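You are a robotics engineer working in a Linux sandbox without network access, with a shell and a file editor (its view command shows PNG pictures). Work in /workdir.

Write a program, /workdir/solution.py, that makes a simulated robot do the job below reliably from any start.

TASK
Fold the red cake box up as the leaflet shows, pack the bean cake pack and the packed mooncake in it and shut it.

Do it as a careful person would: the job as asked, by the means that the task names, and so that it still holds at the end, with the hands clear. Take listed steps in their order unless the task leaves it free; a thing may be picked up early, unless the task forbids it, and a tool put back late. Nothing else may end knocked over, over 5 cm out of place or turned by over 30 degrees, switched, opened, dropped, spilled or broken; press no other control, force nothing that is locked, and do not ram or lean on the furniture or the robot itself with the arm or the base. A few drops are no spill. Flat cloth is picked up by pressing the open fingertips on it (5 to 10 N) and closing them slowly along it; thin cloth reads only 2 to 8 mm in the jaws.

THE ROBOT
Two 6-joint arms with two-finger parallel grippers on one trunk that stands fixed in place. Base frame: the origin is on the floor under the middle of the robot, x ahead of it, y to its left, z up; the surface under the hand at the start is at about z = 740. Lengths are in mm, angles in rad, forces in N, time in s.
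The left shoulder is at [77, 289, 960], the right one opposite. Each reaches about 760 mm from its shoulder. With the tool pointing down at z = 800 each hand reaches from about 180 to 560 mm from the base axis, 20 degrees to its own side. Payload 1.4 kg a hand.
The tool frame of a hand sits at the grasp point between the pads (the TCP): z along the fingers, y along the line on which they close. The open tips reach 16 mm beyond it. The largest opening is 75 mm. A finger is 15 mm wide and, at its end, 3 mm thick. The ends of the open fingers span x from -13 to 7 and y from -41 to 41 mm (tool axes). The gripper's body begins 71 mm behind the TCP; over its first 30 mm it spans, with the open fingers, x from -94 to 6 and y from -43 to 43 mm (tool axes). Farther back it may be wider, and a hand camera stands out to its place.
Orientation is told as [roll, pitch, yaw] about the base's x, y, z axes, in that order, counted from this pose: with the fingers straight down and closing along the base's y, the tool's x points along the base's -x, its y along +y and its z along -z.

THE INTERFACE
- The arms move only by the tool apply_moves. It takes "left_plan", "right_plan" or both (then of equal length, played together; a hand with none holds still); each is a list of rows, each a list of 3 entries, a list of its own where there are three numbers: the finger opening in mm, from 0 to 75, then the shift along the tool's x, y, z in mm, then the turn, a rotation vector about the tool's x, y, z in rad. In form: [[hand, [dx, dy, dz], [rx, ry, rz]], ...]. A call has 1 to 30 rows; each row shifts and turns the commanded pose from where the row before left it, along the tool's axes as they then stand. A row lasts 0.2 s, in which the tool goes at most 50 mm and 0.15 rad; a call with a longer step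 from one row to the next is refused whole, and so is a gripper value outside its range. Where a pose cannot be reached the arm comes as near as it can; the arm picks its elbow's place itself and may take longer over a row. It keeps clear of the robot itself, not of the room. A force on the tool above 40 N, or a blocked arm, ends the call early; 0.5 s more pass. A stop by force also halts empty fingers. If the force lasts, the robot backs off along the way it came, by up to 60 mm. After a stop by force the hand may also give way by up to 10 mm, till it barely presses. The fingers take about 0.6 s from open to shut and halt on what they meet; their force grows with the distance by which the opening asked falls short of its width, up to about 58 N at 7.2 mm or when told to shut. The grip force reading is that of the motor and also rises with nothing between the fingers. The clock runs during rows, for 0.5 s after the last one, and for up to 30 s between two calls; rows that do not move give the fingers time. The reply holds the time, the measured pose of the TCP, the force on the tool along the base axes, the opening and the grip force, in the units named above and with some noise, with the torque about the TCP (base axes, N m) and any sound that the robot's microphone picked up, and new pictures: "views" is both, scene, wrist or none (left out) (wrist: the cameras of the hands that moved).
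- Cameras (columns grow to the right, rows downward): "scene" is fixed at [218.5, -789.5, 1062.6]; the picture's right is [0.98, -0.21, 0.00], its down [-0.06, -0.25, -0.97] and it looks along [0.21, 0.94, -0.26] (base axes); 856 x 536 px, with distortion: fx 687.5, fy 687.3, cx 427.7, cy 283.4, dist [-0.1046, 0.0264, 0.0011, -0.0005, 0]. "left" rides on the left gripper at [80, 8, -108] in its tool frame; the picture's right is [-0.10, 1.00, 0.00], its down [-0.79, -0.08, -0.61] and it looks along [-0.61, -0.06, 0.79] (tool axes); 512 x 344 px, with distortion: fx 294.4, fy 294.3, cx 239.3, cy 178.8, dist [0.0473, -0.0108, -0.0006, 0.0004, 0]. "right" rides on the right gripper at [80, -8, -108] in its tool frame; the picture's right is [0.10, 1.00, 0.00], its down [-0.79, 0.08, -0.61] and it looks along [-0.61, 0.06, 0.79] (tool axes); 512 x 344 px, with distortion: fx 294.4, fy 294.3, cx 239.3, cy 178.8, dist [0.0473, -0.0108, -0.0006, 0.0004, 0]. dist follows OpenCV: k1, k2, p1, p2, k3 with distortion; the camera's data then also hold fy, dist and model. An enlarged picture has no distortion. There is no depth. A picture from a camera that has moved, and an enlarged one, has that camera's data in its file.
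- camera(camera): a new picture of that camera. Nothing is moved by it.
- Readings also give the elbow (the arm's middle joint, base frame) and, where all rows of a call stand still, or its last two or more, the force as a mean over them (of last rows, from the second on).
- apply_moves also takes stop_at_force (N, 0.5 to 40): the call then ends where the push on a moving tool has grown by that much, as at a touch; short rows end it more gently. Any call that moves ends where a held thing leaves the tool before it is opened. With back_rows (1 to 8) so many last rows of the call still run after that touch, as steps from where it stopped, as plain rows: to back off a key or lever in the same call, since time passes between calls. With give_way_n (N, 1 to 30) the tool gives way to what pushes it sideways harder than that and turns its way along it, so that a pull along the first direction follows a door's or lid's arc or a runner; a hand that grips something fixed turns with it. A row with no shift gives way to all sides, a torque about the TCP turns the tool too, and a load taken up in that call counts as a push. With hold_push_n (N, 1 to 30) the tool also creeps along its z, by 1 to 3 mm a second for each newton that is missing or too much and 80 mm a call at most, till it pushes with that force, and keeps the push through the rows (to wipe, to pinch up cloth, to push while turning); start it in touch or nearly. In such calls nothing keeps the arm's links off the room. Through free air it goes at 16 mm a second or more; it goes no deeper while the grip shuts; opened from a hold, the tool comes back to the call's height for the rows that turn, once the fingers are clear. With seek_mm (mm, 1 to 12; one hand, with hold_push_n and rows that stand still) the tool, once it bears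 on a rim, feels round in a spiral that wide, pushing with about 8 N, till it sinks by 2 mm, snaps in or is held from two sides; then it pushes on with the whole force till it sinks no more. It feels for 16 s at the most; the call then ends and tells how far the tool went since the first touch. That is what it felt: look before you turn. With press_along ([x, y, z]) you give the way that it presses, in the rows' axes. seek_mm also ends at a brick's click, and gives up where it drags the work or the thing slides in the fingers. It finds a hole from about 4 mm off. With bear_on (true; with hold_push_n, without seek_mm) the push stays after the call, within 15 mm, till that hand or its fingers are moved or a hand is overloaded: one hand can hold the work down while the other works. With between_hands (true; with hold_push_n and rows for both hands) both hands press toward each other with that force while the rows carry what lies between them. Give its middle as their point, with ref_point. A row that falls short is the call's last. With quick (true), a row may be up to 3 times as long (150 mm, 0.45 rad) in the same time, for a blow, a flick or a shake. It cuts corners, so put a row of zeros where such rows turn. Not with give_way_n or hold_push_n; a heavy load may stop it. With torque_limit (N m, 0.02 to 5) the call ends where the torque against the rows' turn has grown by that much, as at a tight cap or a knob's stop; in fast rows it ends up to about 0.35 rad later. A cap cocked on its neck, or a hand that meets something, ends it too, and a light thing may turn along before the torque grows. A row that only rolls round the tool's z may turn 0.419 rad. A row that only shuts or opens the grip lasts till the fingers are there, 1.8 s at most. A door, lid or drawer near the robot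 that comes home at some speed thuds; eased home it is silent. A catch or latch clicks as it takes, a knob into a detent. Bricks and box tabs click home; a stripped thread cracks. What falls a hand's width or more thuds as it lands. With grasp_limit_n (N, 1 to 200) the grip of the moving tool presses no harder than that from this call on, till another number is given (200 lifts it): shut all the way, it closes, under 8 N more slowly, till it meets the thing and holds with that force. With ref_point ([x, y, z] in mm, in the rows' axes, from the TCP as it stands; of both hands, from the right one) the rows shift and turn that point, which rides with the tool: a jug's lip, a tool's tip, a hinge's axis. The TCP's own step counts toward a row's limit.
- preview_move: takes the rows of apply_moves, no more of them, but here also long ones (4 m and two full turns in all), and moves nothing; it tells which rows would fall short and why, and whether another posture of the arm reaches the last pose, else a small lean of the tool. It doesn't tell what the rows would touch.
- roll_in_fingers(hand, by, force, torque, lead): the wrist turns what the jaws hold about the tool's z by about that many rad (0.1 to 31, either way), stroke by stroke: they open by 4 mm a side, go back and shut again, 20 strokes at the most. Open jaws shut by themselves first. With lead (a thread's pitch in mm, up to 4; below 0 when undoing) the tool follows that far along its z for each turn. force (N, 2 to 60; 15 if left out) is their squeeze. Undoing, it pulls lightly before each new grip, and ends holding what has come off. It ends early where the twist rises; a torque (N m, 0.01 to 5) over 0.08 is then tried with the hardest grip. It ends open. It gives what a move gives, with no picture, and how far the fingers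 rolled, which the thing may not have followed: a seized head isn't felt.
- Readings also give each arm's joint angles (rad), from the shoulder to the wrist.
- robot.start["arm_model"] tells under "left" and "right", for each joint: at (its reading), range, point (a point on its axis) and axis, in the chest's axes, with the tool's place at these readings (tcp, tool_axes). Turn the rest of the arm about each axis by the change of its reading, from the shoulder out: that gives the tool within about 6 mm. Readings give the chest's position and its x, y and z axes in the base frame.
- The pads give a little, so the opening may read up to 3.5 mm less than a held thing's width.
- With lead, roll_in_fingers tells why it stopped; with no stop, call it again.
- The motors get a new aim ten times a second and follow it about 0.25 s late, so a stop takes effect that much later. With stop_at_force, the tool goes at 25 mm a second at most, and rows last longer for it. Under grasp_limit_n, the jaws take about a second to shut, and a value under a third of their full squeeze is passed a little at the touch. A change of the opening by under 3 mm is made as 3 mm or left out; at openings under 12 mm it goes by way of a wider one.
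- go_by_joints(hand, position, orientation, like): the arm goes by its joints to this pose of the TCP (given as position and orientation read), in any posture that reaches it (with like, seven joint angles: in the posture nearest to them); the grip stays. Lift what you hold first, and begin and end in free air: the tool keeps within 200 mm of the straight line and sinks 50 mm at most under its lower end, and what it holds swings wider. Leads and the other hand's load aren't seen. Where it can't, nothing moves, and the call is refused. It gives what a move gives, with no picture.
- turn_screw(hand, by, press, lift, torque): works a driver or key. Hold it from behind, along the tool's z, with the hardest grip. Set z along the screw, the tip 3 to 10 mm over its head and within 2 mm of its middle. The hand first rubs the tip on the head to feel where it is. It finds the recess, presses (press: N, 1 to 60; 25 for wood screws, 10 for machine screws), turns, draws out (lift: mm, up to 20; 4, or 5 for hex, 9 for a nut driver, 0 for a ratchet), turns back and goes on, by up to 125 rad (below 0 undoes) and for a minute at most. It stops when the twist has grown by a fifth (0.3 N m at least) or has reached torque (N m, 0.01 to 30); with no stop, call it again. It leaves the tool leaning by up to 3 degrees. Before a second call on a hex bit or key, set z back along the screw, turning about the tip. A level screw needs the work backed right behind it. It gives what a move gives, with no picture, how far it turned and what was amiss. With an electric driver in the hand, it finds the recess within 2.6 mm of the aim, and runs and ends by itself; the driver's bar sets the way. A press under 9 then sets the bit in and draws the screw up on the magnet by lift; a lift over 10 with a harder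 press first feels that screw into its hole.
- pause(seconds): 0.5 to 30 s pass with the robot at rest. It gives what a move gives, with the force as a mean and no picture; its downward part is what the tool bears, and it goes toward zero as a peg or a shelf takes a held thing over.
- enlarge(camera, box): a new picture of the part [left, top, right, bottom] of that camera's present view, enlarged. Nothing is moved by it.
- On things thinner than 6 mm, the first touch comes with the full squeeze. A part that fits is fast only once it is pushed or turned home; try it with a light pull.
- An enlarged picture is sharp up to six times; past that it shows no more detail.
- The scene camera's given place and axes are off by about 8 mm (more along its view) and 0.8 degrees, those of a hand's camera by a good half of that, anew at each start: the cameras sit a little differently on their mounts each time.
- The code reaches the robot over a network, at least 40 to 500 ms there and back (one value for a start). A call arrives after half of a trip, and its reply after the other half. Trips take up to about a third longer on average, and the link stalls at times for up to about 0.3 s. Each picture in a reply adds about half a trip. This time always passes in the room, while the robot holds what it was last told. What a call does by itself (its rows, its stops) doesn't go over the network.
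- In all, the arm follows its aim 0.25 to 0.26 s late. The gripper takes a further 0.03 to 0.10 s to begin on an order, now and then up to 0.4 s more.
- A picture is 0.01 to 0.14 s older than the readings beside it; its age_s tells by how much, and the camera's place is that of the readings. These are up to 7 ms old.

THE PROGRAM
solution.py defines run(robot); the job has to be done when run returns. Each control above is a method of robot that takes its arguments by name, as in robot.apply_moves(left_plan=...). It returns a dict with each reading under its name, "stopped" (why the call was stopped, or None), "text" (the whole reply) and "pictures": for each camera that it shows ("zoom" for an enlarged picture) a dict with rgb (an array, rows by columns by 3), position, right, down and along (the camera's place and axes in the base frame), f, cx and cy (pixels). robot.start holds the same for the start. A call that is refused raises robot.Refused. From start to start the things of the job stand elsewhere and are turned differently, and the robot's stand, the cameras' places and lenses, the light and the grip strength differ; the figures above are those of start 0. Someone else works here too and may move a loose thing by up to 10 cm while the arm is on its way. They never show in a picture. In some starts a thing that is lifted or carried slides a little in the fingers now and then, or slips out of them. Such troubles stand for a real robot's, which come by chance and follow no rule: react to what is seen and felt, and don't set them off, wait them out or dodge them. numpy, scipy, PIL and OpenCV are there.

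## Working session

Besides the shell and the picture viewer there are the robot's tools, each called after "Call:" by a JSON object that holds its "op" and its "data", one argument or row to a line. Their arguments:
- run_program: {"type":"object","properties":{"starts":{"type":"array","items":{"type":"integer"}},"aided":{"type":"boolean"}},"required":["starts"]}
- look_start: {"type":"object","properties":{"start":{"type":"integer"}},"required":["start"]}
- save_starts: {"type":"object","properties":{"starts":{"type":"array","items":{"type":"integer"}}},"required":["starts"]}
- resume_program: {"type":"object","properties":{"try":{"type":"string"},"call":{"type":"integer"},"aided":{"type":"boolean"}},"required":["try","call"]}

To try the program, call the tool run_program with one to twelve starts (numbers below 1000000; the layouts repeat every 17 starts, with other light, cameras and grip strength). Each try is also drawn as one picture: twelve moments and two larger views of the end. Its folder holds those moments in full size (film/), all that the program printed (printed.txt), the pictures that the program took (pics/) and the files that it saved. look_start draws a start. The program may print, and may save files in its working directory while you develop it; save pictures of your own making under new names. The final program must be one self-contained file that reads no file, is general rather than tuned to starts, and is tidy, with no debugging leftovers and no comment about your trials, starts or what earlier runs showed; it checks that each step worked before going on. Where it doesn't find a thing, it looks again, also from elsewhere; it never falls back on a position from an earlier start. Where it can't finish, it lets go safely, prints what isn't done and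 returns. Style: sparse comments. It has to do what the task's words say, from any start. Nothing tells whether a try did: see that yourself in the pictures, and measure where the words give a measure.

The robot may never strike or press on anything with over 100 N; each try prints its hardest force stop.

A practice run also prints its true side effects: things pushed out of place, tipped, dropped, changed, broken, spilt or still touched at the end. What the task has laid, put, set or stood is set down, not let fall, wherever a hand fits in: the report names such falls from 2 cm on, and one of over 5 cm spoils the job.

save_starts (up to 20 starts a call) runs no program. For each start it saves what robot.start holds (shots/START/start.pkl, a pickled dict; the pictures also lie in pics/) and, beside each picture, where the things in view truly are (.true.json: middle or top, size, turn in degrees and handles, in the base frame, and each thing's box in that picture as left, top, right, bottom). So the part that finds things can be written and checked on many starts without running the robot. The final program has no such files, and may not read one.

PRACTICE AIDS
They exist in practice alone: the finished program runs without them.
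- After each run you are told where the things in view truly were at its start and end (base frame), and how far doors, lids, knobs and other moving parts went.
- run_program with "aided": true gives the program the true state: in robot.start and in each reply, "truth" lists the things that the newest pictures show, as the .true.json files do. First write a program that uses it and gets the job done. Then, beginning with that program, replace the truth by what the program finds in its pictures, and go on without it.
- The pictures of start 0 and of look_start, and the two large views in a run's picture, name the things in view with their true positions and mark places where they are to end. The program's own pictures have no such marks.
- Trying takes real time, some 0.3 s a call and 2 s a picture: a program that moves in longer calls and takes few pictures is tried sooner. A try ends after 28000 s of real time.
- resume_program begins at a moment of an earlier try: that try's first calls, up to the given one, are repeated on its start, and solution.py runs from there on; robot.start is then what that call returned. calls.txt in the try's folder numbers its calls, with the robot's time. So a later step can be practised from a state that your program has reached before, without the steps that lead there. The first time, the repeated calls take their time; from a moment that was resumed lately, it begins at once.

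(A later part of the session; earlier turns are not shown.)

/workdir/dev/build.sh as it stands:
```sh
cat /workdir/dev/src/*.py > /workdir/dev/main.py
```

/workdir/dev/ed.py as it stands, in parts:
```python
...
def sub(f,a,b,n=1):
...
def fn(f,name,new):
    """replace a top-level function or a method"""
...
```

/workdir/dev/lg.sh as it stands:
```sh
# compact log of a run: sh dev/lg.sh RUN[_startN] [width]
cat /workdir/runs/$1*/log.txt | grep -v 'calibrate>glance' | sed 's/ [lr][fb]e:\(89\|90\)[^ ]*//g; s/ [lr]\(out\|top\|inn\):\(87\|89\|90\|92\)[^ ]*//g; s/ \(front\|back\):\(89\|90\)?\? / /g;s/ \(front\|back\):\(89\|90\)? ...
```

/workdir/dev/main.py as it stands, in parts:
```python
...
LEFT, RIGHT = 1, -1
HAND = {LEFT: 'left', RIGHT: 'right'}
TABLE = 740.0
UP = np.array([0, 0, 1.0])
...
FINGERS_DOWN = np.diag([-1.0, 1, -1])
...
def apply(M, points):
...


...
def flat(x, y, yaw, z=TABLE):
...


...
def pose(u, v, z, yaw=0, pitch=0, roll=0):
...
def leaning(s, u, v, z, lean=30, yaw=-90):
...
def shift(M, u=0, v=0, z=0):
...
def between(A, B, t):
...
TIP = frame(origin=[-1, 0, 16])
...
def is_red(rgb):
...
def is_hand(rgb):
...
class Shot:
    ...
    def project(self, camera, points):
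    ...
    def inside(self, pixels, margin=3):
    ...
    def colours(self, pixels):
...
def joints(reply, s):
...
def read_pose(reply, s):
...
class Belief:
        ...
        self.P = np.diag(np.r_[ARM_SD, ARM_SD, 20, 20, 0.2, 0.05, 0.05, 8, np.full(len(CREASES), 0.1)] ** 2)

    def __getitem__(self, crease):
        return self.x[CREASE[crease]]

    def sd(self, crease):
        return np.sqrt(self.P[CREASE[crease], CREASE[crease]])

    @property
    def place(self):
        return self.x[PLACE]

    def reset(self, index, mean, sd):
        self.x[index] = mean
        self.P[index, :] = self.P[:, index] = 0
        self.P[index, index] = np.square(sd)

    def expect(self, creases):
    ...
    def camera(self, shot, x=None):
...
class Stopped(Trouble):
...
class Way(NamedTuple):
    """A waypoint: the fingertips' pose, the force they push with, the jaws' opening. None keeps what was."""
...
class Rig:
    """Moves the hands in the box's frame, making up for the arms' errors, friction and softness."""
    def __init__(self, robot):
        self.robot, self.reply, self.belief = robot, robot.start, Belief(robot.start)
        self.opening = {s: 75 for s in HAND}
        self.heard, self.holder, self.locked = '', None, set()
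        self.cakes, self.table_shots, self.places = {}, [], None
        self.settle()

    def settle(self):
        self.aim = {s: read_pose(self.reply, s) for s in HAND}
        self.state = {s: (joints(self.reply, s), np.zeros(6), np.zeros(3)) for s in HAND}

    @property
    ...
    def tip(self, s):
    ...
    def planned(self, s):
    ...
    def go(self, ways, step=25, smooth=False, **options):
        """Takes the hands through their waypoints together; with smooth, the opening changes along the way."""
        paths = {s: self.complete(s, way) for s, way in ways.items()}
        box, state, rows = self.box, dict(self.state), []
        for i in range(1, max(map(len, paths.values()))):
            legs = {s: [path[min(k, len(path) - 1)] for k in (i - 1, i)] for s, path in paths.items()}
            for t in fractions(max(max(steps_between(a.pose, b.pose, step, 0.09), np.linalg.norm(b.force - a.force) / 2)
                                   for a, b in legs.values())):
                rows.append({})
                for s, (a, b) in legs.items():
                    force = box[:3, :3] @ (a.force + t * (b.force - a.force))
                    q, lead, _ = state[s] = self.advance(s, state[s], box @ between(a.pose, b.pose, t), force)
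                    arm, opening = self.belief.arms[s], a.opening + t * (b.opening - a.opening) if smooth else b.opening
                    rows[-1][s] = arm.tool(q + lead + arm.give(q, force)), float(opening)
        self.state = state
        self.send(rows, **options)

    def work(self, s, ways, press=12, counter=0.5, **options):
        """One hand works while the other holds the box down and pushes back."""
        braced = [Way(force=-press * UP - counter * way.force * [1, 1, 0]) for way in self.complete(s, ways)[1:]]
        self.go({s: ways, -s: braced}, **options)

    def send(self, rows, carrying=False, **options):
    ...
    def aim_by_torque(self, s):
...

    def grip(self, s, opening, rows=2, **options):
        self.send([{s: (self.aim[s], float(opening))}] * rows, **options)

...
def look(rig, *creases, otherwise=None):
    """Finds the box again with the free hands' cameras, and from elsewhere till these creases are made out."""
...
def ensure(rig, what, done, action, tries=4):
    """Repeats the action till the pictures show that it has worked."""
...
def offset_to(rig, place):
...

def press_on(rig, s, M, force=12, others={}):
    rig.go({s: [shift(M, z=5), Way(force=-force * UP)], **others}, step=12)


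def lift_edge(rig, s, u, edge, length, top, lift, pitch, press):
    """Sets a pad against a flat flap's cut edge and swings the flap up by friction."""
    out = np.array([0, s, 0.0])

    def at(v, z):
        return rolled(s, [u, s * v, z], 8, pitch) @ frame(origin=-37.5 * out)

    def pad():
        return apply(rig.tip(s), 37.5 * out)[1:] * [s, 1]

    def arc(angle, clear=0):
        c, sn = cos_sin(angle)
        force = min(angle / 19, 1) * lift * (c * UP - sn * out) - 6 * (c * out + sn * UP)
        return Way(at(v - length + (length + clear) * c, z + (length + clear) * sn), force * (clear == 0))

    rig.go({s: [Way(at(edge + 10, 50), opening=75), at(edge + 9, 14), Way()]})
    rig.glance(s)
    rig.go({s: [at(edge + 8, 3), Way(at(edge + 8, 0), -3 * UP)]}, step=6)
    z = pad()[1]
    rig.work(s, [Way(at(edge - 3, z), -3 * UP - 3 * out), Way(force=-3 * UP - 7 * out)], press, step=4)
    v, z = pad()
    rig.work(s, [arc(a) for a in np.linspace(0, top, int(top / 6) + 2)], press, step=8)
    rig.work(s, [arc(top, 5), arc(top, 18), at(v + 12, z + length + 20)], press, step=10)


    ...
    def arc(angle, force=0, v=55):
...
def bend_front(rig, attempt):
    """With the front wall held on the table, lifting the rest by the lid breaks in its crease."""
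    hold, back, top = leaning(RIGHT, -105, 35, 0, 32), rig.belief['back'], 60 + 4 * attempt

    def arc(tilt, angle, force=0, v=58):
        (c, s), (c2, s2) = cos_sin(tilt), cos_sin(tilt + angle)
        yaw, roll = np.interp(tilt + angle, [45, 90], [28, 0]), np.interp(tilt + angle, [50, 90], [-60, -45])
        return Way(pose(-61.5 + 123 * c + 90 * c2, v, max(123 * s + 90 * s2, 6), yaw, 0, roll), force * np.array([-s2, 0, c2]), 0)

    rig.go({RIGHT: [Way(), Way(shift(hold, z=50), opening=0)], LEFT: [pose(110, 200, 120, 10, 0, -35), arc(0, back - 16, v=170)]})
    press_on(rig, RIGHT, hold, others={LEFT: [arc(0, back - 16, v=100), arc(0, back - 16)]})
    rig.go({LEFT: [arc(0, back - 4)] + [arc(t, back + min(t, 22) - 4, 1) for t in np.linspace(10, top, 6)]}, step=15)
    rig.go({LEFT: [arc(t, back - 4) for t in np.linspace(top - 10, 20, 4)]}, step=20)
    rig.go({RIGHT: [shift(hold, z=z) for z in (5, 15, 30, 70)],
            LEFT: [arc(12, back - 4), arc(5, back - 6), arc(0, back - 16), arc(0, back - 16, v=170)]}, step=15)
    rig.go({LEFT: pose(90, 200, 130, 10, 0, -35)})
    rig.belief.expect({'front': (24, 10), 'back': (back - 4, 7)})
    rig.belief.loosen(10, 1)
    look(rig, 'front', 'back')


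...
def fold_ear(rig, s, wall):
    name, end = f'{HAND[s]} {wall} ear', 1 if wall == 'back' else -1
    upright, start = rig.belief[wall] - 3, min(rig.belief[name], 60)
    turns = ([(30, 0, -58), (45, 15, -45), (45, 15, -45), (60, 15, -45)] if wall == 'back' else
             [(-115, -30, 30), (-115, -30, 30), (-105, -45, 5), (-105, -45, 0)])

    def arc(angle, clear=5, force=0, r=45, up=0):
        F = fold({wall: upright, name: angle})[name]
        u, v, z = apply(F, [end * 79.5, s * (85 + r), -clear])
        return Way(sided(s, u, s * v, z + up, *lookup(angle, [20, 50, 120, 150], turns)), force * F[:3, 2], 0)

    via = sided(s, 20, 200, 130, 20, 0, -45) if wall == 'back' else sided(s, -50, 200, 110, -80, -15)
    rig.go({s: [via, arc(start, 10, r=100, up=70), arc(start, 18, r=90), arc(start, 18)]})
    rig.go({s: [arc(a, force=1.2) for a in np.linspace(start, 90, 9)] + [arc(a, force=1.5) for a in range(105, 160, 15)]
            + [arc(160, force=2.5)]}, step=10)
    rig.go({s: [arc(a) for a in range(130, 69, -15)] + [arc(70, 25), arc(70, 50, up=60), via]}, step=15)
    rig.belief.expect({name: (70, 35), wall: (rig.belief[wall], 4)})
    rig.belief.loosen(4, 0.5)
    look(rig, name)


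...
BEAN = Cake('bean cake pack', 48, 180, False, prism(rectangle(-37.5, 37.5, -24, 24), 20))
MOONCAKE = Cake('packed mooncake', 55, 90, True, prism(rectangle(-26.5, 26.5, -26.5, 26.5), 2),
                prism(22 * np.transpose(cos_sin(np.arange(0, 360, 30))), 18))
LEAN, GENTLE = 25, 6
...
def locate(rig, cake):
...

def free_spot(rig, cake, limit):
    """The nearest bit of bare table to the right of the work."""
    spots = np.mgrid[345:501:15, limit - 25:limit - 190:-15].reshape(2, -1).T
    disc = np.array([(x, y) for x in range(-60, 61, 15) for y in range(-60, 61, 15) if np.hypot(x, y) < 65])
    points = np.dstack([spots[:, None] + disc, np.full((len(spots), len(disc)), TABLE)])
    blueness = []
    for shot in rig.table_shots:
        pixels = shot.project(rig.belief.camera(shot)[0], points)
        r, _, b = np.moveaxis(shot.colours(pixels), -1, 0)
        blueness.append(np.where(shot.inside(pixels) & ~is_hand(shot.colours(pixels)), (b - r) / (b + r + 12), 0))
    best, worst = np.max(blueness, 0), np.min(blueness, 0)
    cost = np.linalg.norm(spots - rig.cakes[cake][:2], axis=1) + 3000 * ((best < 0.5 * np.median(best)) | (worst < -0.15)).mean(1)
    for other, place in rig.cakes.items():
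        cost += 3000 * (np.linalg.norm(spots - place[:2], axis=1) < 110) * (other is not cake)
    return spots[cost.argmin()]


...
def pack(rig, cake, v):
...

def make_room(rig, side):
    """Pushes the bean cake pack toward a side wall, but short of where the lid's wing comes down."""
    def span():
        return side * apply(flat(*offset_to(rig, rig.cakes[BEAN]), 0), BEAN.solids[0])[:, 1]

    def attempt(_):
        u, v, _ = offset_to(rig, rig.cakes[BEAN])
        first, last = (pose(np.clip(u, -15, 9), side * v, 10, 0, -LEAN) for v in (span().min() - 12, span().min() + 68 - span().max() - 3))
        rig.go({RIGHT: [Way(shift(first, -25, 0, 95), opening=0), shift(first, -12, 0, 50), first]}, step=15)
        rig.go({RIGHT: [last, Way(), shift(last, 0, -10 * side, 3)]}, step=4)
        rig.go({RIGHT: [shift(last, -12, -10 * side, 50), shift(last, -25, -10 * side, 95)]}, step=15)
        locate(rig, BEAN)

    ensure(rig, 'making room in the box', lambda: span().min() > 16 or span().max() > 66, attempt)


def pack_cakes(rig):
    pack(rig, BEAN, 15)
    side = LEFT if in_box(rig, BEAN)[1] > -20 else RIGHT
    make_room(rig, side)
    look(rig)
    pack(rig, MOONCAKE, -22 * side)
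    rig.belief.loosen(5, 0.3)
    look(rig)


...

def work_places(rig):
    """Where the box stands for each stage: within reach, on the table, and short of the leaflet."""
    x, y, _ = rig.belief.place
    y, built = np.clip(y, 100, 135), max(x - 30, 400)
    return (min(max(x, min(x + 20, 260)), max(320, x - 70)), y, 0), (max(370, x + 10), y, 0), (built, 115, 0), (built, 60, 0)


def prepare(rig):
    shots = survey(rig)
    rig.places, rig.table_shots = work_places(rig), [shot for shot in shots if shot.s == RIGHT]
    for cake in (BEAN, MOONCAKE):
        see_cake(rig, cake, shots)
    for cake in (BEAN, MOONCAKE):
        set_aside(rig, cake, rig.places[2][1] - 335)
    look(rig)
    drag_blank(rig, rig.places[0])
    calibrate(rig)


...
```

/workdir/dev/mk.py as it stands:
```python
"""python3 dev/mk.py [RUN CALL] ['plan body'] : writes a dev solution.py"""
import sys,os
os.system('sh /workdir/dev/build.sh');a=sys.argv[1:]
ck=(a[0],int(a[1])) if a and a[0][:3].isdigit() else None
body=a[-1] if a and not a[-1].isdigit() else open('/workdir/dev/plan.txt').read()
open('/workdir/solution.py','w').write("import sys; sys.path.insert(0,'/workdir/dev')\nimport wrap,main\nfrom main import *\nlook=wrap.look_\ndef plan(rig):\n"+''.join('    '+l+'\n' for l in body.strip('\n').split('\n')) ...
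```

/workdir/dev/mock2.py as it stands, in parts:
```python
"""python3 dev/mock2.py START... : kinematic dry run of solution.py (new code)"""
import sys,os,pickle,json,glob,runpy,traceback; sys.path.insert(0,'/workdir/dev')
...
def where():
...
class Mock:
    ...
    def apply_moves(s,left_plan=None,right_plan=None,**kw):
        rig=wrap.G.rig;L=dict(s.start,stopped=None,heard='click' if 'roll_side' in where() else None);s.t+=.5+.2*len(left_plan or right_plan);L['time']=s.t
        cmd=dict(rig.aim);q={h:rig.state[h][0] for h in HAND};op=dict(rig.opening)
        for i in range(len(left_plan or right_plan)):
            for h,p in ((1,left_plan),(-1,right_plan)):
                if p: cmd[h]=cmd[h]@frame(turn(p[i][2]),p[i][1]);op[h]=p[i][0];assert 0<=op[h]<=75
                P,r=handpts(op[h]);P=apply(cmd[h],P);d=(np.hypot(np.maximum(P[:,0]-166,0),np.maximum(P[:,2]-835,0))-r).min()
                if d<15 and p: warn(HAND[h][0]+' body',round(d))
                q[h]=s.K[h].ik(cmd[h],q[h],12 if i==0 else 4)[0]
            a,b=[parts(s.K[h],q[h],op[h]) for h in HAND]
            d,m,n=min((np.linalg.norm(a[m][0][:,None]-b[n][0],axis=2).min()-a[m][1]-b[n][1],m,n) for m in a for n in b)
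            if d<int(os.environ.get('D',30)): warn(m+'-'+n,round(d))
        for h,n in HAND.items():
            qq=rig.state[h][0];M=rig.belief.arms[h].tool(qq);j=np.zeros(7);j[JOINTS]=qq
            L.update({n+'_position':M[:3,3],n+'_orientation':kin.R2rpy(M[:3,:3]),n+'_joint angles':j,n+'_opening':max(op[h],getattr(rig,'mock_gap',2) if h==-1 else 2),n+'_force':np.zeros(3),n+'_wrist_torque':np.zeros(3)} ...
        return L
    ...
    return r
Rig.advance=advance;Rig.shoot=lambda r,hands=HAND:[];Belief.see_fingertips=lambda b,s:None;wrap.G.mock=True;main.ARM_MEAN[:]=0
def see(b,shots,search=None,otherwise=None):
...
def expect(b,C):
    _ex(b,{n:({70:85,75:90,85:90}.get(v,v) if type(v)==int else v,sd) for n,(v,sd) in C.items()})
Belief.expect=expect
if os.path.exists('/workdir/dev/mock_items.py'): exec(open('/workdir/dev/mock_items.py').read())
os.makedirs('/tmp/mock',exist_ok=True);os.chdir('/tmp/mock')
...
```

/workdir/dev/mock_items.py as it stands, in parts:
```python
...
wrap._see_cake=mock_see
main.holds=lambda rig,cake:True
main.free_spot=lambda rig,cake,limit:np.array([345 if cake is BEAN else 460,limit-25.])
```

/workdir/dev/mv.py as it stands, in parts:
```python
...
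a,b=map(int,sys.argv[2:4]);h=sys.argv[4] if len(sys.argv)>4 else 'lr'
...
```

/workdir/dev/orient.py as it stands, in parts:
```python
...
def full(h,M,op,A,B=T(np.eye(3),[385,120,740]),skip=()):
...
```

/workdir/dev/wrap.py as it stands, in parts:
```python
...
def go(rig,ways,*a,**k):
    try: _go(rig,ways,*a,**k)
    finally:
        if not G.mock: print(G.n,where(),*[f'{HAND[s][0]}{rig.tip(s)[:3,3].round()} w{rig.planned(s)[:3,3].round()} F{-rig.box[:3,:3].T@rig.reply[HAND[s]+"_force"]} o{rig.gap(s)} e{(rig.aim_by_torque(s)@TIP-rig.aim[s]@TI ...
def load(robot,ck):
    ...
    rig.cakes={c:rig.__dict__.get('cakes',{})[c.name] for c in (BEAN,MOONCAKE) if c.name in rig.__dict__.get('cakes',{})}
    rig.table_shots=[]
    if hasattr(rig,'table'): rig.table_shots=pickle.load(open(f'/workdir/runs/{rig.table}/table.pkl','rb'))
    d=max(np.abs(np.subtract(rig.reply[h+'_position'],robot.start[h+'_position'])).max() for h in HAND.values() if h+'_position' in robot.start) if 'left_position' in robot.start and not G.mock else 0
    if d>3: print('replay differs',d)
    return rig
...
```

```bash
cd /workdir && grep -E '^5[1-6] ' runs/093_start14/log.txt | cut -c1-220
cat > /tmp/e.py <<'E'
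import sys; sys.path.insert(0,'/workdir/dev')
from ed import *
sub(C,"""        self.settle()

    def settle(self):
        self.aim = {s: read_pose(self.reply, s) for s in HAND}
        self.state = {s: (joints(self.reply, s), np.zeros(6), np.zeros(3)) for s in HAND}
""","""        self.aim, self.state, self.adrift = {}, {}, set()
        self.settle(HAND)

    def settle(self, hands):
        """After a stop, the commanded pose is known only roughly, from the readings."""
        for s in hands:
            self.aim[s], self.state[s] = read_pose(self.reply, s), (joints(self.reply, s), np.zeros(6), np.zeros(3))
            self.adrift.add(s)

    def anchor(self, s):
        \"\"\"Commands the present aim as an absolute pose.\"\"\"
        M, hand = self.aim[s], HAND[s]
        angles = Rotation.from_matrix(M[:3, :3] @ FINGERS_DOWN).as_euler('xyz')
        with suppress(self.robot.Refused):
            self.reply = self.robot.go_by_joints(hand=hand, position=M[:3, 3].tolist(), orientation=angles.tolist(),
                                                 like=list(self.reply[hand + '_joint angles']))
            self.adrift.remove(s)
""".replace('\\"','"')) if 0 else None
s=open(C).read()
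a=s.index("        self.settle()\n\n    def settle");b=s.index("    @property\n    def box")
s=s[:a]+'''        self.aim, self.state, self.adrift = {}, {}, set()
        self.settle(HAND)

    def settle(self, hands):
        """After a stop, the commanded pose is known only roughly, from the readings."""
        for s in hands:
            self.aim[s], self.state[s] = read_pose(self.reply, s), (joints(self.reply, s), np.zeros(6), np.zeros(3))
            self.adrift.add(s)

    def anchor(self, s):
        """Commands the present aim as an absolute pose."""
        M, hand = self.aim[s], HAND[s]
        angles = Rotation.from_matrix(M[:3, :3] @ FINGERS_DOWN).as_euler('xyz')
        with suppress(self.robot.Refused):
            self.reply = self.robot.go_by_joints(hand=hand, position=M[:3, 3].tolist(), orientation=angles.tolist(),
                                                 like=list(self.reply[hand + '_joint angles']))
            self.adrift.remove(s)

'''+s[b:]
a=s.index("                self.aim = {s: read_pose(self.reply, s) for s in HAND}\n                rows[:0]");b=s.index("    def grip(")
s=s[:a]+'''                self.aim, self.adrift = {s: read_pose(self.reply, s) for s in HAND}, set(HAND)
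                rows[:0] = [{s: (between(self.aim[s], aim, t), o) for s, (aim, o) in rows[0].items()} for t in (0.3, 0.6)]
            elif why:
                self.settle(last if short else HAND)
                raise Stopped(why)

'''+s[b:]
open(C,'w').write(s)
sub(C,"""        self.send(rows, **options)

    def work""","""        self.send(rows, **options)
        for s in self.adrift & set(ways):
            if self.planned(s)[2, 3] > 105 and self.opening[s] > 70:
                self.anchor(s)

    def work""")
sub(W,""" e{(rig.aim_by_torque(s)@TIP-rig.aim[s]@TIP)[:3,3]}'""","'")
sub(W,"    rig.table_shots=[]\n","    rig.table_shots=[];rig.__dict__.setdefault('adrift',{1,-1})\n")
sub('dev/mock2.py',"Rig.advance=advance;","Rig.advance=advance;Rig.anchor=lambda r,s:None;")
# holder
fn(D,'press_on','''
def press_on(rig, s, M, force=12, others={}):
    rig.go({s: [shift(M, z=5), Way(force=-5 * UP)], **others}, step=12)
    rig.go({s: Way(shift(M, z=rig.tip(s)[2, 3]), -force * UP)})
''')
sub(D,"leaning(RIGHT, -105, 35, 0, 32)","leaning(RIGHT, -98, 35, 0, 32)")
sub(D,"""    v, z = pad()
    rig.work(s, [arc""","""    v, z = pad()
    if v < edge - 18:
        raise Stopped('the finger has slid over the edge')
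    rig.work(s, [arc""")
sub(D,"arc(start, 10, r=100, up=70), arc(start, 18, r=90), arc(start, 18)]","arc(start, 10, r=outside + 10, up=70), arc(start, 16, r=outside), arc(start, 16)]")
sub(D,"    rig.go({s: [via, arc(start, 10, r=outside","    outside = 90 if wall == 'back' else 68\n    rig.go({s: [via, arc(start, 10, r=outside")
# table
fn(I,'free_spot','''
def bare_table(rig, points):
    """For points on the table's plane: 1 where the first pictures showed its blue, -1 where something else, 0 if unseen."""
    blueness = []
    for shot in rig.table_shots:
        pixels = shot.project(rig.belief.camera(shot)[0], np.dstack([points, np.full(points.shape[:2], TABLE)]))
        rgb = shot.colours(pixels)
        value = (rgb[..., 2] - rgb[..., 0]) / (rgb[..., 2] + rgb[..., 0] + 12)
        blueness.append(np.where(shot.inside(pixels) & ~is_hand(rgb) & ~is_red(rgb), value, np.nan))
    best, worst = np.fmax.reduce(blueness), np.fmin.reduce(blueness)
    blue = (best > 0.5 * np.nanpercentile(best, 75)) & (worst > -0.15)
    return np.where(np.isnan(best), 0, np.where(blue, 1, -1))


def table_edge(rig):
    x = rig.belief.place[0]
    points = np.moveaxis(np.mgrid[150:x + 100:4, -350:350:10], 0, -1)
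    rows = bare_table(rig, points).sum(1)
    return points[np.cumsum(np.r_[0, rows[:-1]]).argmin(), 0, 0]


def free_spot(rig, cake, limit):
    """The nearest bit of bare table to the right of the work."""
    spots = np.mgrid[345:501:15, limit - 25:limit - 190:-15].reshape(2, -1).T
    disc = np.array([(x, y) for x in range(-60, 61, 15) for y in range(-60, 61, 15) if np.hypot(x, y) < 65])
    cost = np.linalg.norm(spots - rig.cakes[cake][:2], axis=1) + 3000 * (bare_table(rig, spots[:, None] + disc) < 1).mean(1)
    for other, place in rig.cakes.items():
        cost += 3000 * (np.linalg.norm(spots - place[:2], axis=1) < 110) * (other is not cake)
    return spots[cost.argmin()]
''')
fn(R,'work_places','''
def work_places(rig):
    """Where the box stands for each stage: within reach, on the table, and short of the leaflet."""
    (x, y, _), edge = rig.belief.place, table_edge(rig)
    y, built = np.clip(y, 100, 135), max(edge + 90, 400)
    near = min(max(x, min(x + 20, 260)), max(320, edge + 50))
    return (near, y, 0), (max(370, edge + 142), y, 0), (built, 115, 0), (built, 60, 0)
''')
sub(R,"""    rig.places, rig.table_shots = work_places(rig), [shot for shot in shots if shot.s == RIGHT]
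""","""    rig.table_shots = shots
    rig.places = work_places(rig)
""")
sub('dev/mock_items.py',"main.holds=","main.table_edge=lambda rig:rig.belief.place[0]-int(os.environ.get('E',115))\nmain.holds=")
fn(I,'make_room','''
def make_room(rig, side):
    """Pushes the bean cake pack toward a side wall, but short of where the lid's wing comes down. Gives its inner edge."""
    def span():
        return side * apply(flat(*offset_to(rig, rig.cakes[BEAN]), 0), BEAN.solids[0])[:, 1]

    def attempt(_):
        u, v, _ = offset_to(rig, rig.cakes[BEAN])
        first, last = (pose(np.clip(u, -15, 9), side * v, 13, 0, -LEAN) for v in (span().min() - 12, 65 - np.ptp(span())))
        rig.go({RIGHT: [Way(shift(first, -25, 0, 95), opening=0), shift(first, -12, 0, 50), first]}, step=15)
        rig.go({RIGHT: [Way(last, np.array([0, side, 0])), Way(), shift(last, 0, -10 * side, 3)]}, step=4)
        rig.go({RIGHT: [shift(last, -12, -10 * side, 50), shift(last, -25, -10 * side, 95)]}, step=15)
        locate(rig, BEAN)

    ensure(rig, 'making room in the box', lambda: span().min() > 7 or span().max() > 65, attempt)
    return span().min()
''')
sub(I,"""    make_room(rig, side)
    look(rig)
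    pack(rig, MOONCAKE, -22 * side)""","""    edge = make_room(rig, side)
    look(rig)
    pack(rig, MOONCAKE, side * np.clip(edge - 38, -30, -20))""")
sub(I,"pack(rig, BEAN, 15)","pack(rig, BEAN, 18)")
E
python3 /tmp/e.py; python3 dev/mk.py; cat > /tmp/t.py <<'E'
import sys,pickle,glob,types; sys.path.insert(0,'/workdir/dev')
from main import *
for run in ('082_start1','093_start2','093_start13','093_start8','093_start14','092_start15'):
    d=pickle.load(open(sorted(glob.glob(f'/workdir/runs/{run}/see_*'))[0],'rb'));b=pickle.load(open(f'/workdir/runs/{run}/belief0.pkl','rb'));b.x=d['post']
    for s in d['shots']: s.rgb=cv2.imdecode(s.rgb,1).astype(np.float32)
    rig=types.SimpleNamespace(belief=b,table_shots=d['shots'],cakes={BEAN:np.array([300,-200,0])})
    print(run,b.place.round(),table_edge(rig),np.round(work_places(rig))[:,0],free_spot(rig,BEAN,-220))
E
python3 /tmp/t.py; sed -i "s/_ex(b,{n:({70:85,75:90,85:90}/_ex(b,{n:({70:85,75:90,85:90,-25:-38}/" dev/mock2.py; E=105 python3 dev/mock2.py 13 8 2>&1 | cut -c1-150
```

```text
52 set_aside>handy>locate pack ['0.77'] [ 473. -250.   -1.] box[  -3. -500.  -25.] d[-10.  11.] 0 
54    !! prepare>look None None ["left hand out of reach, approached as far as the arm can row 17 (row 17: the arm would meet the robot's body; short by 12.0 mm and 0.017 rad)"]
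56 prepare>look lr  498/517 [273 210  24] d[-15   2   1] 0s
== start 13 [431.0, 265.0, 741.0]
calls 279 t 668.8999999999997 real 11
!! survey:891 | r lean 8, l lean 8
!! calibrate:907 | r lean 16
!! bend_wing:982 lift_edge:971 | fing-body 30
!! bend_wing:982 lift_edge:973 | fing-body 20
!! raise_front:1062 | body-body 25
!! raise_back:1089 | l lean 12
!! fold_ear:1153 | body-cam 30
!! fold_ear:1152 | r body 12, l body 13
!! roll_side:1215 | body-j5 14, j5-j5 21
!! roll_side:1220 | body-j5 30
!! roll_side:1221 | body-j5 29
!! fold_tuck:1584 | l lean 9
!! fold_tuck:1587 | l lean 7
== start 8 [222.0, 234.0, 741.0]
calls 287 t 678.0999999999997 real 11
!! survey:891 | l lean 8, r lean 8
!! take:1422 | r body 4
!! calibrate:907 | r lean 12
!! bend_wing:982 lift_edge:973 | body-j5 27
!! raise_front:1062 | body-body 26
!! fold_ear:1153 | body-cam 28
!! fold_ear:1152 | r body 12, l body 12
!! roll_side:1215 | j5-j5 17
!! roll_side:1221 | body-j5 30
!! fold_tuck:1584 | l lean 9
!! fold_tuck:1587 | l lean 7  File "/tmp/e.py", line 8
    ""","""        self.aim, self.state, self.adrift = {}, {}, set()
        ^^^^^^^^^^^^^^^^^^^^^^^^^^^^^^^^^^^^^^^^^^^^^^^^^^^^^^^^^^^^
SyntaxError: invalid syntax. Perhaps you forgot a comma?
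Traceback (most recent call last):
  File "/tmp/t.py", line 7, in <module>
    print(run,b.place.round(),table_edge(rig),np.round(work_places(rig))[:,0],free_spot(rig,BEAN,-220))
                              ^^^^^^^^^^
NameError: name 'table_edge' is not defined
```

```bash
cd /workdir && python3 - <<'E'
s=open('/tmp/e.py').read()
a=s.index('sub(C,"""        self.settle()');b=s.index("s=open(C).read()")
open('/tmp/e.py','w').write(s[:a]+s[b:])
E
python3 /tmp/e.py; python3 dev/mk.py; python3 /tmp/t.py;  E=105 python3 dev/mock2.py 13 2>&1 | cut -c1-150; sed -i 's/if d<15 and p: warn/if d<int(os.environ.get("B",15)) and p: warn/' dev/mock2.py; B=45 python3 dev/mock2.py 1 2>&1 | grep ' body [0-9-]' | cut -c1-150
```

```text
082_start1 [367. 114.   9.] 210.0 [320. 370. 400. 400.] [ 345 -335]
093_start2 [386. 150.  21.] 274.0 [324. 416. 400. 400.] [ 345 -245]
093_start13 [417. 269.  11.] 314.0 [364. 456. 404. 404.] [ 390 -245]
093_start8 [215. 235.   7.] 150.0 [235. 370. 400. 400.] [ 465 -245]
093_start14 [274. 209.  24.] 162.0 [274. 370. 400. 400.] [ 375 -245]
092_start15 [313.  97.  -2.] 166.0 [313. 370. 400. 400.] [ 345 -245]
== start 13 [431.0, 265.0, 741.0]
calls 283 t 670.4999999999998 real 11
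!! survey:897 | r lean 8, l lean 8
!! calibrate:913 | r lean 17
!! bend_wing:991 lift_edge:982 | fing-body 21
!! bend_front:1030 | l lean 8
!! raise_front:1071 | body-body 22
!! raise_back:1095 | l lean 6
!! raise_back:1098 | l lean 14
!! fold_ear:1163 | body-cam 29
!! roll_side:1225 | body-j5 16, j5-j5 23
!! fold_tuck:1608 | l lean 10
!! fold_tuck:1611 | l lean 7
!! close_lid:1634 | l lean 6
!! take:1423 | r body 20
!! take:1426 | r body 15
!! take:1432 | r body 8
!! take:1434 | r body 15
!! take:1437 | r body 21
!! carry_cake:1449 | r body 21
!! carry_cake:1450 | r body 27
!! carry_cake:1459 | r body 31
!! release:1402 | r body 31
!! release:1403 | r body 31
!! carry_cake:1462 | r body 21
!! drag_blank:949 shove:942 | r body 36
!! fold_ear:1162 | r body 25, l body 23
!! roll_side:1230 | r body 45, l body 36
!! roll_side:1231 | l body 40
```

```bash
cd /workdir && python3 - <<'E'
import sys; sys.path.insert(0,'/workdir/dev')
from ed import *
sub(R,"(built, 115, 0), (built, 60, 0)","(max(built, 414), 115, 0), (built, 60, 0)")
E
python3 dev/mk.py; B=45 python3 dev/mock2.py 1 2>&1 | grep -E 'ear|side|nudge|flatten' | cut -c1-150
python3 dev/mk.py 093_start14 233 'wrap.G.watch=("roll_side",)
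rig.adrift=set()
roll_side(rig,RIGHT)'
```

```text
!! fold_ear:1163 | body-cam 28
!! fold_ear:1162 | r body 37, l body 35
!! roll_side:1225 | j5-j5 18
```

Call:
{"op": "resume_program", "data": {
  "try": "093_start14",
  "call": 233,
  "aided": true
}}

```text
start 14: the program ran to its end; ended at 555 s after 19 calls; force stops 0; side effects: gift front is still touched; picture: runs/096_start14/film.png
truly, at the start (base frame, mm): red cake box middle [288.0, 208.0, 741.0], turned -67.0 degrees; bean cake pack middle [301.0, -202.0, 750.0], turned 52.0 degrees; red cake box inside top [291.0, 210.0, 743.0], turned -67.0 degrees; packed mooncake middle [252.0, -75.0, 751.0], turned 11.0 degrees; red cake box right front ear middle [244.0, 68.0, 741.0], turned to -0.0 degrees (shut 90.0, open 0.0); red cake box right inner wall middle [364.0, 27.0, 741.0], turned to 0.0 degrees (shut 90.0, open 0.0); red cake box right wall top middle [349.0, 60.0, 741.0], turned to 0.0 degrees (shut 90.0, open 0.0); red cake box right outer wall middle [335.0, 95.0, 741.0], turned to 0.0 degrees (shut 90.0, open 0.0); red cake box back wall middle [376.0, 245.0, 741.0], turned to -0.0 degrees (shut 90.0, open 0.0); red cake box left back ear middle [331.0, 348.0, 741.0], turned to 0.0 degrees (shut 90.0, open 0.0); red cake box left outer wall middle [241.0, 321.0, 741.0], turned to 0.0 degrees (shut 90.0, open 0.0); red cake box front wall middle [200.0, 171.0, 741.0], turned to 0.0 degrees (shut 90.0, open 0.0); red cake box right back ear middle [418.0, 141.0, 741.0], turned to 0.0 degrees (shut 90.0, open 0.0); red cake box lid middle [463.0, 281.0, 741.0], turned to -0.0 degrees (shut 90.0, open 0.0); red cake box left wall top middle [226.0, 355.0, 741.0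], turned to 0.0 degrees (shut 90.0, open 0.0); red cake box left lid wing middle [424.0, 376.0, 741.0], turned to 0.0 degrees (shut 90.0, open 0.0)
truly, at the end (base frame, mm): red cake box middle [407.0, 109.0, 742.0], turned -91.0 degrees; bean cake pack middle [375.0, -255.0, 750.0], turned -1.0 degrees; red cake box inside top [411.0, 109.0, 743.0], turned -91.0 degrees; red cake box front wall middle [346.0, 110.0, 775.0], turned to 90.2 degrees (shut 90.0, open 0.0); red cake box left front ear middle [339.0, 221.0, 774.0], turned to -16.5 degrees (shut 90.0, open 0.0); red cake box left outer wall middle [408.0, 232.0, 742.0], turned to 0.5 degrees (shut 90.0, open 0.0); red cake box back wall middle [470.0, 109.0, 776.0], turned to 87.8 degrees (shut 90.0, open 0.0); red cake box left wall top middle [408.0, 269.0, 742.0], turned to 0.2 degrees (shut 90.0, open 0.0); red cake box right front ear middle [372.0, 24.0, 774.0], turned to 89.2 degrees (shut 90.0, open 0.0); red cake box left back ear middle [478.0, 220.0, 774.0], turned to -16.6 degrees (shut 90.0, open 0.0); red cake box left lid wing middle [465.0, 210.0, 870.0], turned to 20.5 degrees (shut 90.0, open 0.0); red cake box lid middle [473.0, 109.0, 869.0], turned to 0.7 degrees (shut 90.0, open 0.0); red cake box right inner wall middle [406.0, 10.0, 813.0], turned to 69.5 degrees (shut 90.0, open 0.0); red cake box right back ear middle [441.0, 22.0, 775.0], turned to 85.2 degrees (shut 90.0, open 0.0); red cake box left inner wall middle [409.0, 306.0, 743.0], turned to -0.0 degrees (shut 90.0, open 0.0); red cake box right outer wall middle [406.0, 0.0, 768.0], turned to 51.2 degrees (shut 90.0, open 0.0)
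truly, parts that move: red cake box right front ear turns from 90 (shut) to 0 (open) degrees: -0 at the start, -34.1 to 172 on the way, 89.2 at the end; red cake box right inner wall turns from 90 (shut) to 0 (open) degrees: 0 at the start, 0 to 120.6 on the way, 69.5 at the end; red cake box right wall top turns from 90 (shut) to 0 (open) degrees: 0 at the start, 0 to 69.8 on the way, 38.3 at the end; red cake box right outer wall turns from 90 (shut) to 0 (open) degrees: 0 at the start, 0 to 90.4 on the way, 51.2 at the end; red cake box back wall turns from 90 (shut) to 0 (open) degrees: -0 at the start, -0 to 150.5 on the way, 87.8 at the end; red cake box left back ear turns from 90 (shut) to 0 (open) degrees: 0 at the start, -33.7 to 0.1 on the way, -16.6 at the end; red cake box left outer wall turns from 90 (shut) to 0 (open) degrees: 0 at the start, 0 to 0.6 on the way, 0.5 at the end; red cake box front wall turns from 90 (shut) to 0 (open) degrees: 0 at the start, 0 to 149 on the way, 90.2 at the end
calls 252 t 554.7 real 118
```

```bash
cd /workdir; sh dev/lg.sh 096 | sed 's/ l[fb]e:[^ ]*//g; s/ lwin:[^ ]*//; s/ bean.*//; s/roll_side//'; python3 dev/mv.py 096 234 260 r
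```

```text
234    w  rinn:21 rtop:4 red [405, 110, 742]y-91t0
235    w  rtop:10 rinn:30 rout:63 rbe:84 back:82 red [405, 110, 742]y-91t0
236    w  rtop:62 rinn:48 back:82 red [405, 110, 742]y-91t0
237    w  rtop:67 back:83 red [405, 110, 742]y-91t0
238    w  rinn:100 rtop:70 back:83 red [405, 109, 742]y-91t0
239    w  rinn:98 rtop:68 back:83 red [405, 109, 742]y-91t0
240    w  rinn:112 rtop:67 back:83 red [406, 109, 742]y-91t0
241    w  rinn:121 rtop:59 back:83 red [407, 110, 742]y-90t0
242    w >grip rinn:120 rtop:60 back:83 red [407, 109, 742]y-90t0
243    w  rinn:112 rtop:68 back:83 red [407, 109, 741]y-91t0
244    w  rinn:112 rtop:68 back:83 red [407, 109, 742]y-91t0
245    w >grip rinn:111 rtop:61 back:83 red [407, 109, 742]y-91t0
246    w  rinn:70 rtop:38 rout:51 rbe:81 back:83 red [407, 109, 742]y-90t0
247    w  rinn:76 rtop:40 rout:50 rbe:81 back:83 red [407, 109, 741]y-90t0
248    w  rinn:78 rtop:38 rout:73 rbe:133 red [407, 109, 741]y-90t0
249    w  rinn:70 rtop:38 rout:51 rbe:85 red [407, 109, 742]y-90t0
252  lr  337/390 [399 117   0] d[-8  8  1] tuck:5? rfe:91 rbe:82(85) rout:49 rtop:53~11? rinn:56~11(70) 4s
234 roll_side r -22,-245,15 d -6,-2,0 F 2,-1,-2 o0
235 roll_side r -22,-143,69 d -3,2,-1 F 0,2,1 o52
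236 roll_side r -22,-89,64 d -5,-1,-8 F 1,4,-7 o52
237 roll_side r -22,-90,54 d -10,-4,-19 F 1,0,-3 o53
238 roll_side r -22,-94,46 d -10,-5,-14 F -0,-3,-5 o48
239 roll_side r -22,-77,32 d -10,-14,-10 F 3,3,-0 o47
240 roll_side r -22,-86,23 d -5,1,1 F 0,-2,2 o15
241 roll_side r -22,-85,24 d -3,1,0 F -2,-3,-1 o8
243 roll_side r -22,-85,10 d -5,1,-5 F -0,-2,-19 o10
244 roll_side r -22,-85,14 d -4,1,-9 F -3,-4,4 o9
246 roll_side r -10,-81,90 d -3,0,-4 F -1,-1,1 o0
247 roll_side r -10,-81,74 d -3,3,3 F -2,-4,-8 o0
248 roll_side r -10,-81,74 d -6,26,-10 F 0,-1,-21 o0
249 roll_side r -10,-91,114 d -8,5,-2 F -1,-2,1 o0
250 look r -70,-187,213 d 1,2,0 F -2,-1,0 o75
```

```bash
cd /workdir; wc -l dev/src/*.py; ls runs | tail -12
```

```text
  225 dev/src/a_geom.py
  439 dev/src/b_see.py
  225 dev/src/c_move.py
  398 dev/src/d_fold.py
  281 dev/src/e_items.py
   95 dev/src/f_shut.py
   34 dev/src/g_run.py
 1697 total
089_start15
090_start15
090_start8
091_start15
092_start15
093_start13
093_start14
093_start2
093_start8
094_start14
095_start14
096_start14
```

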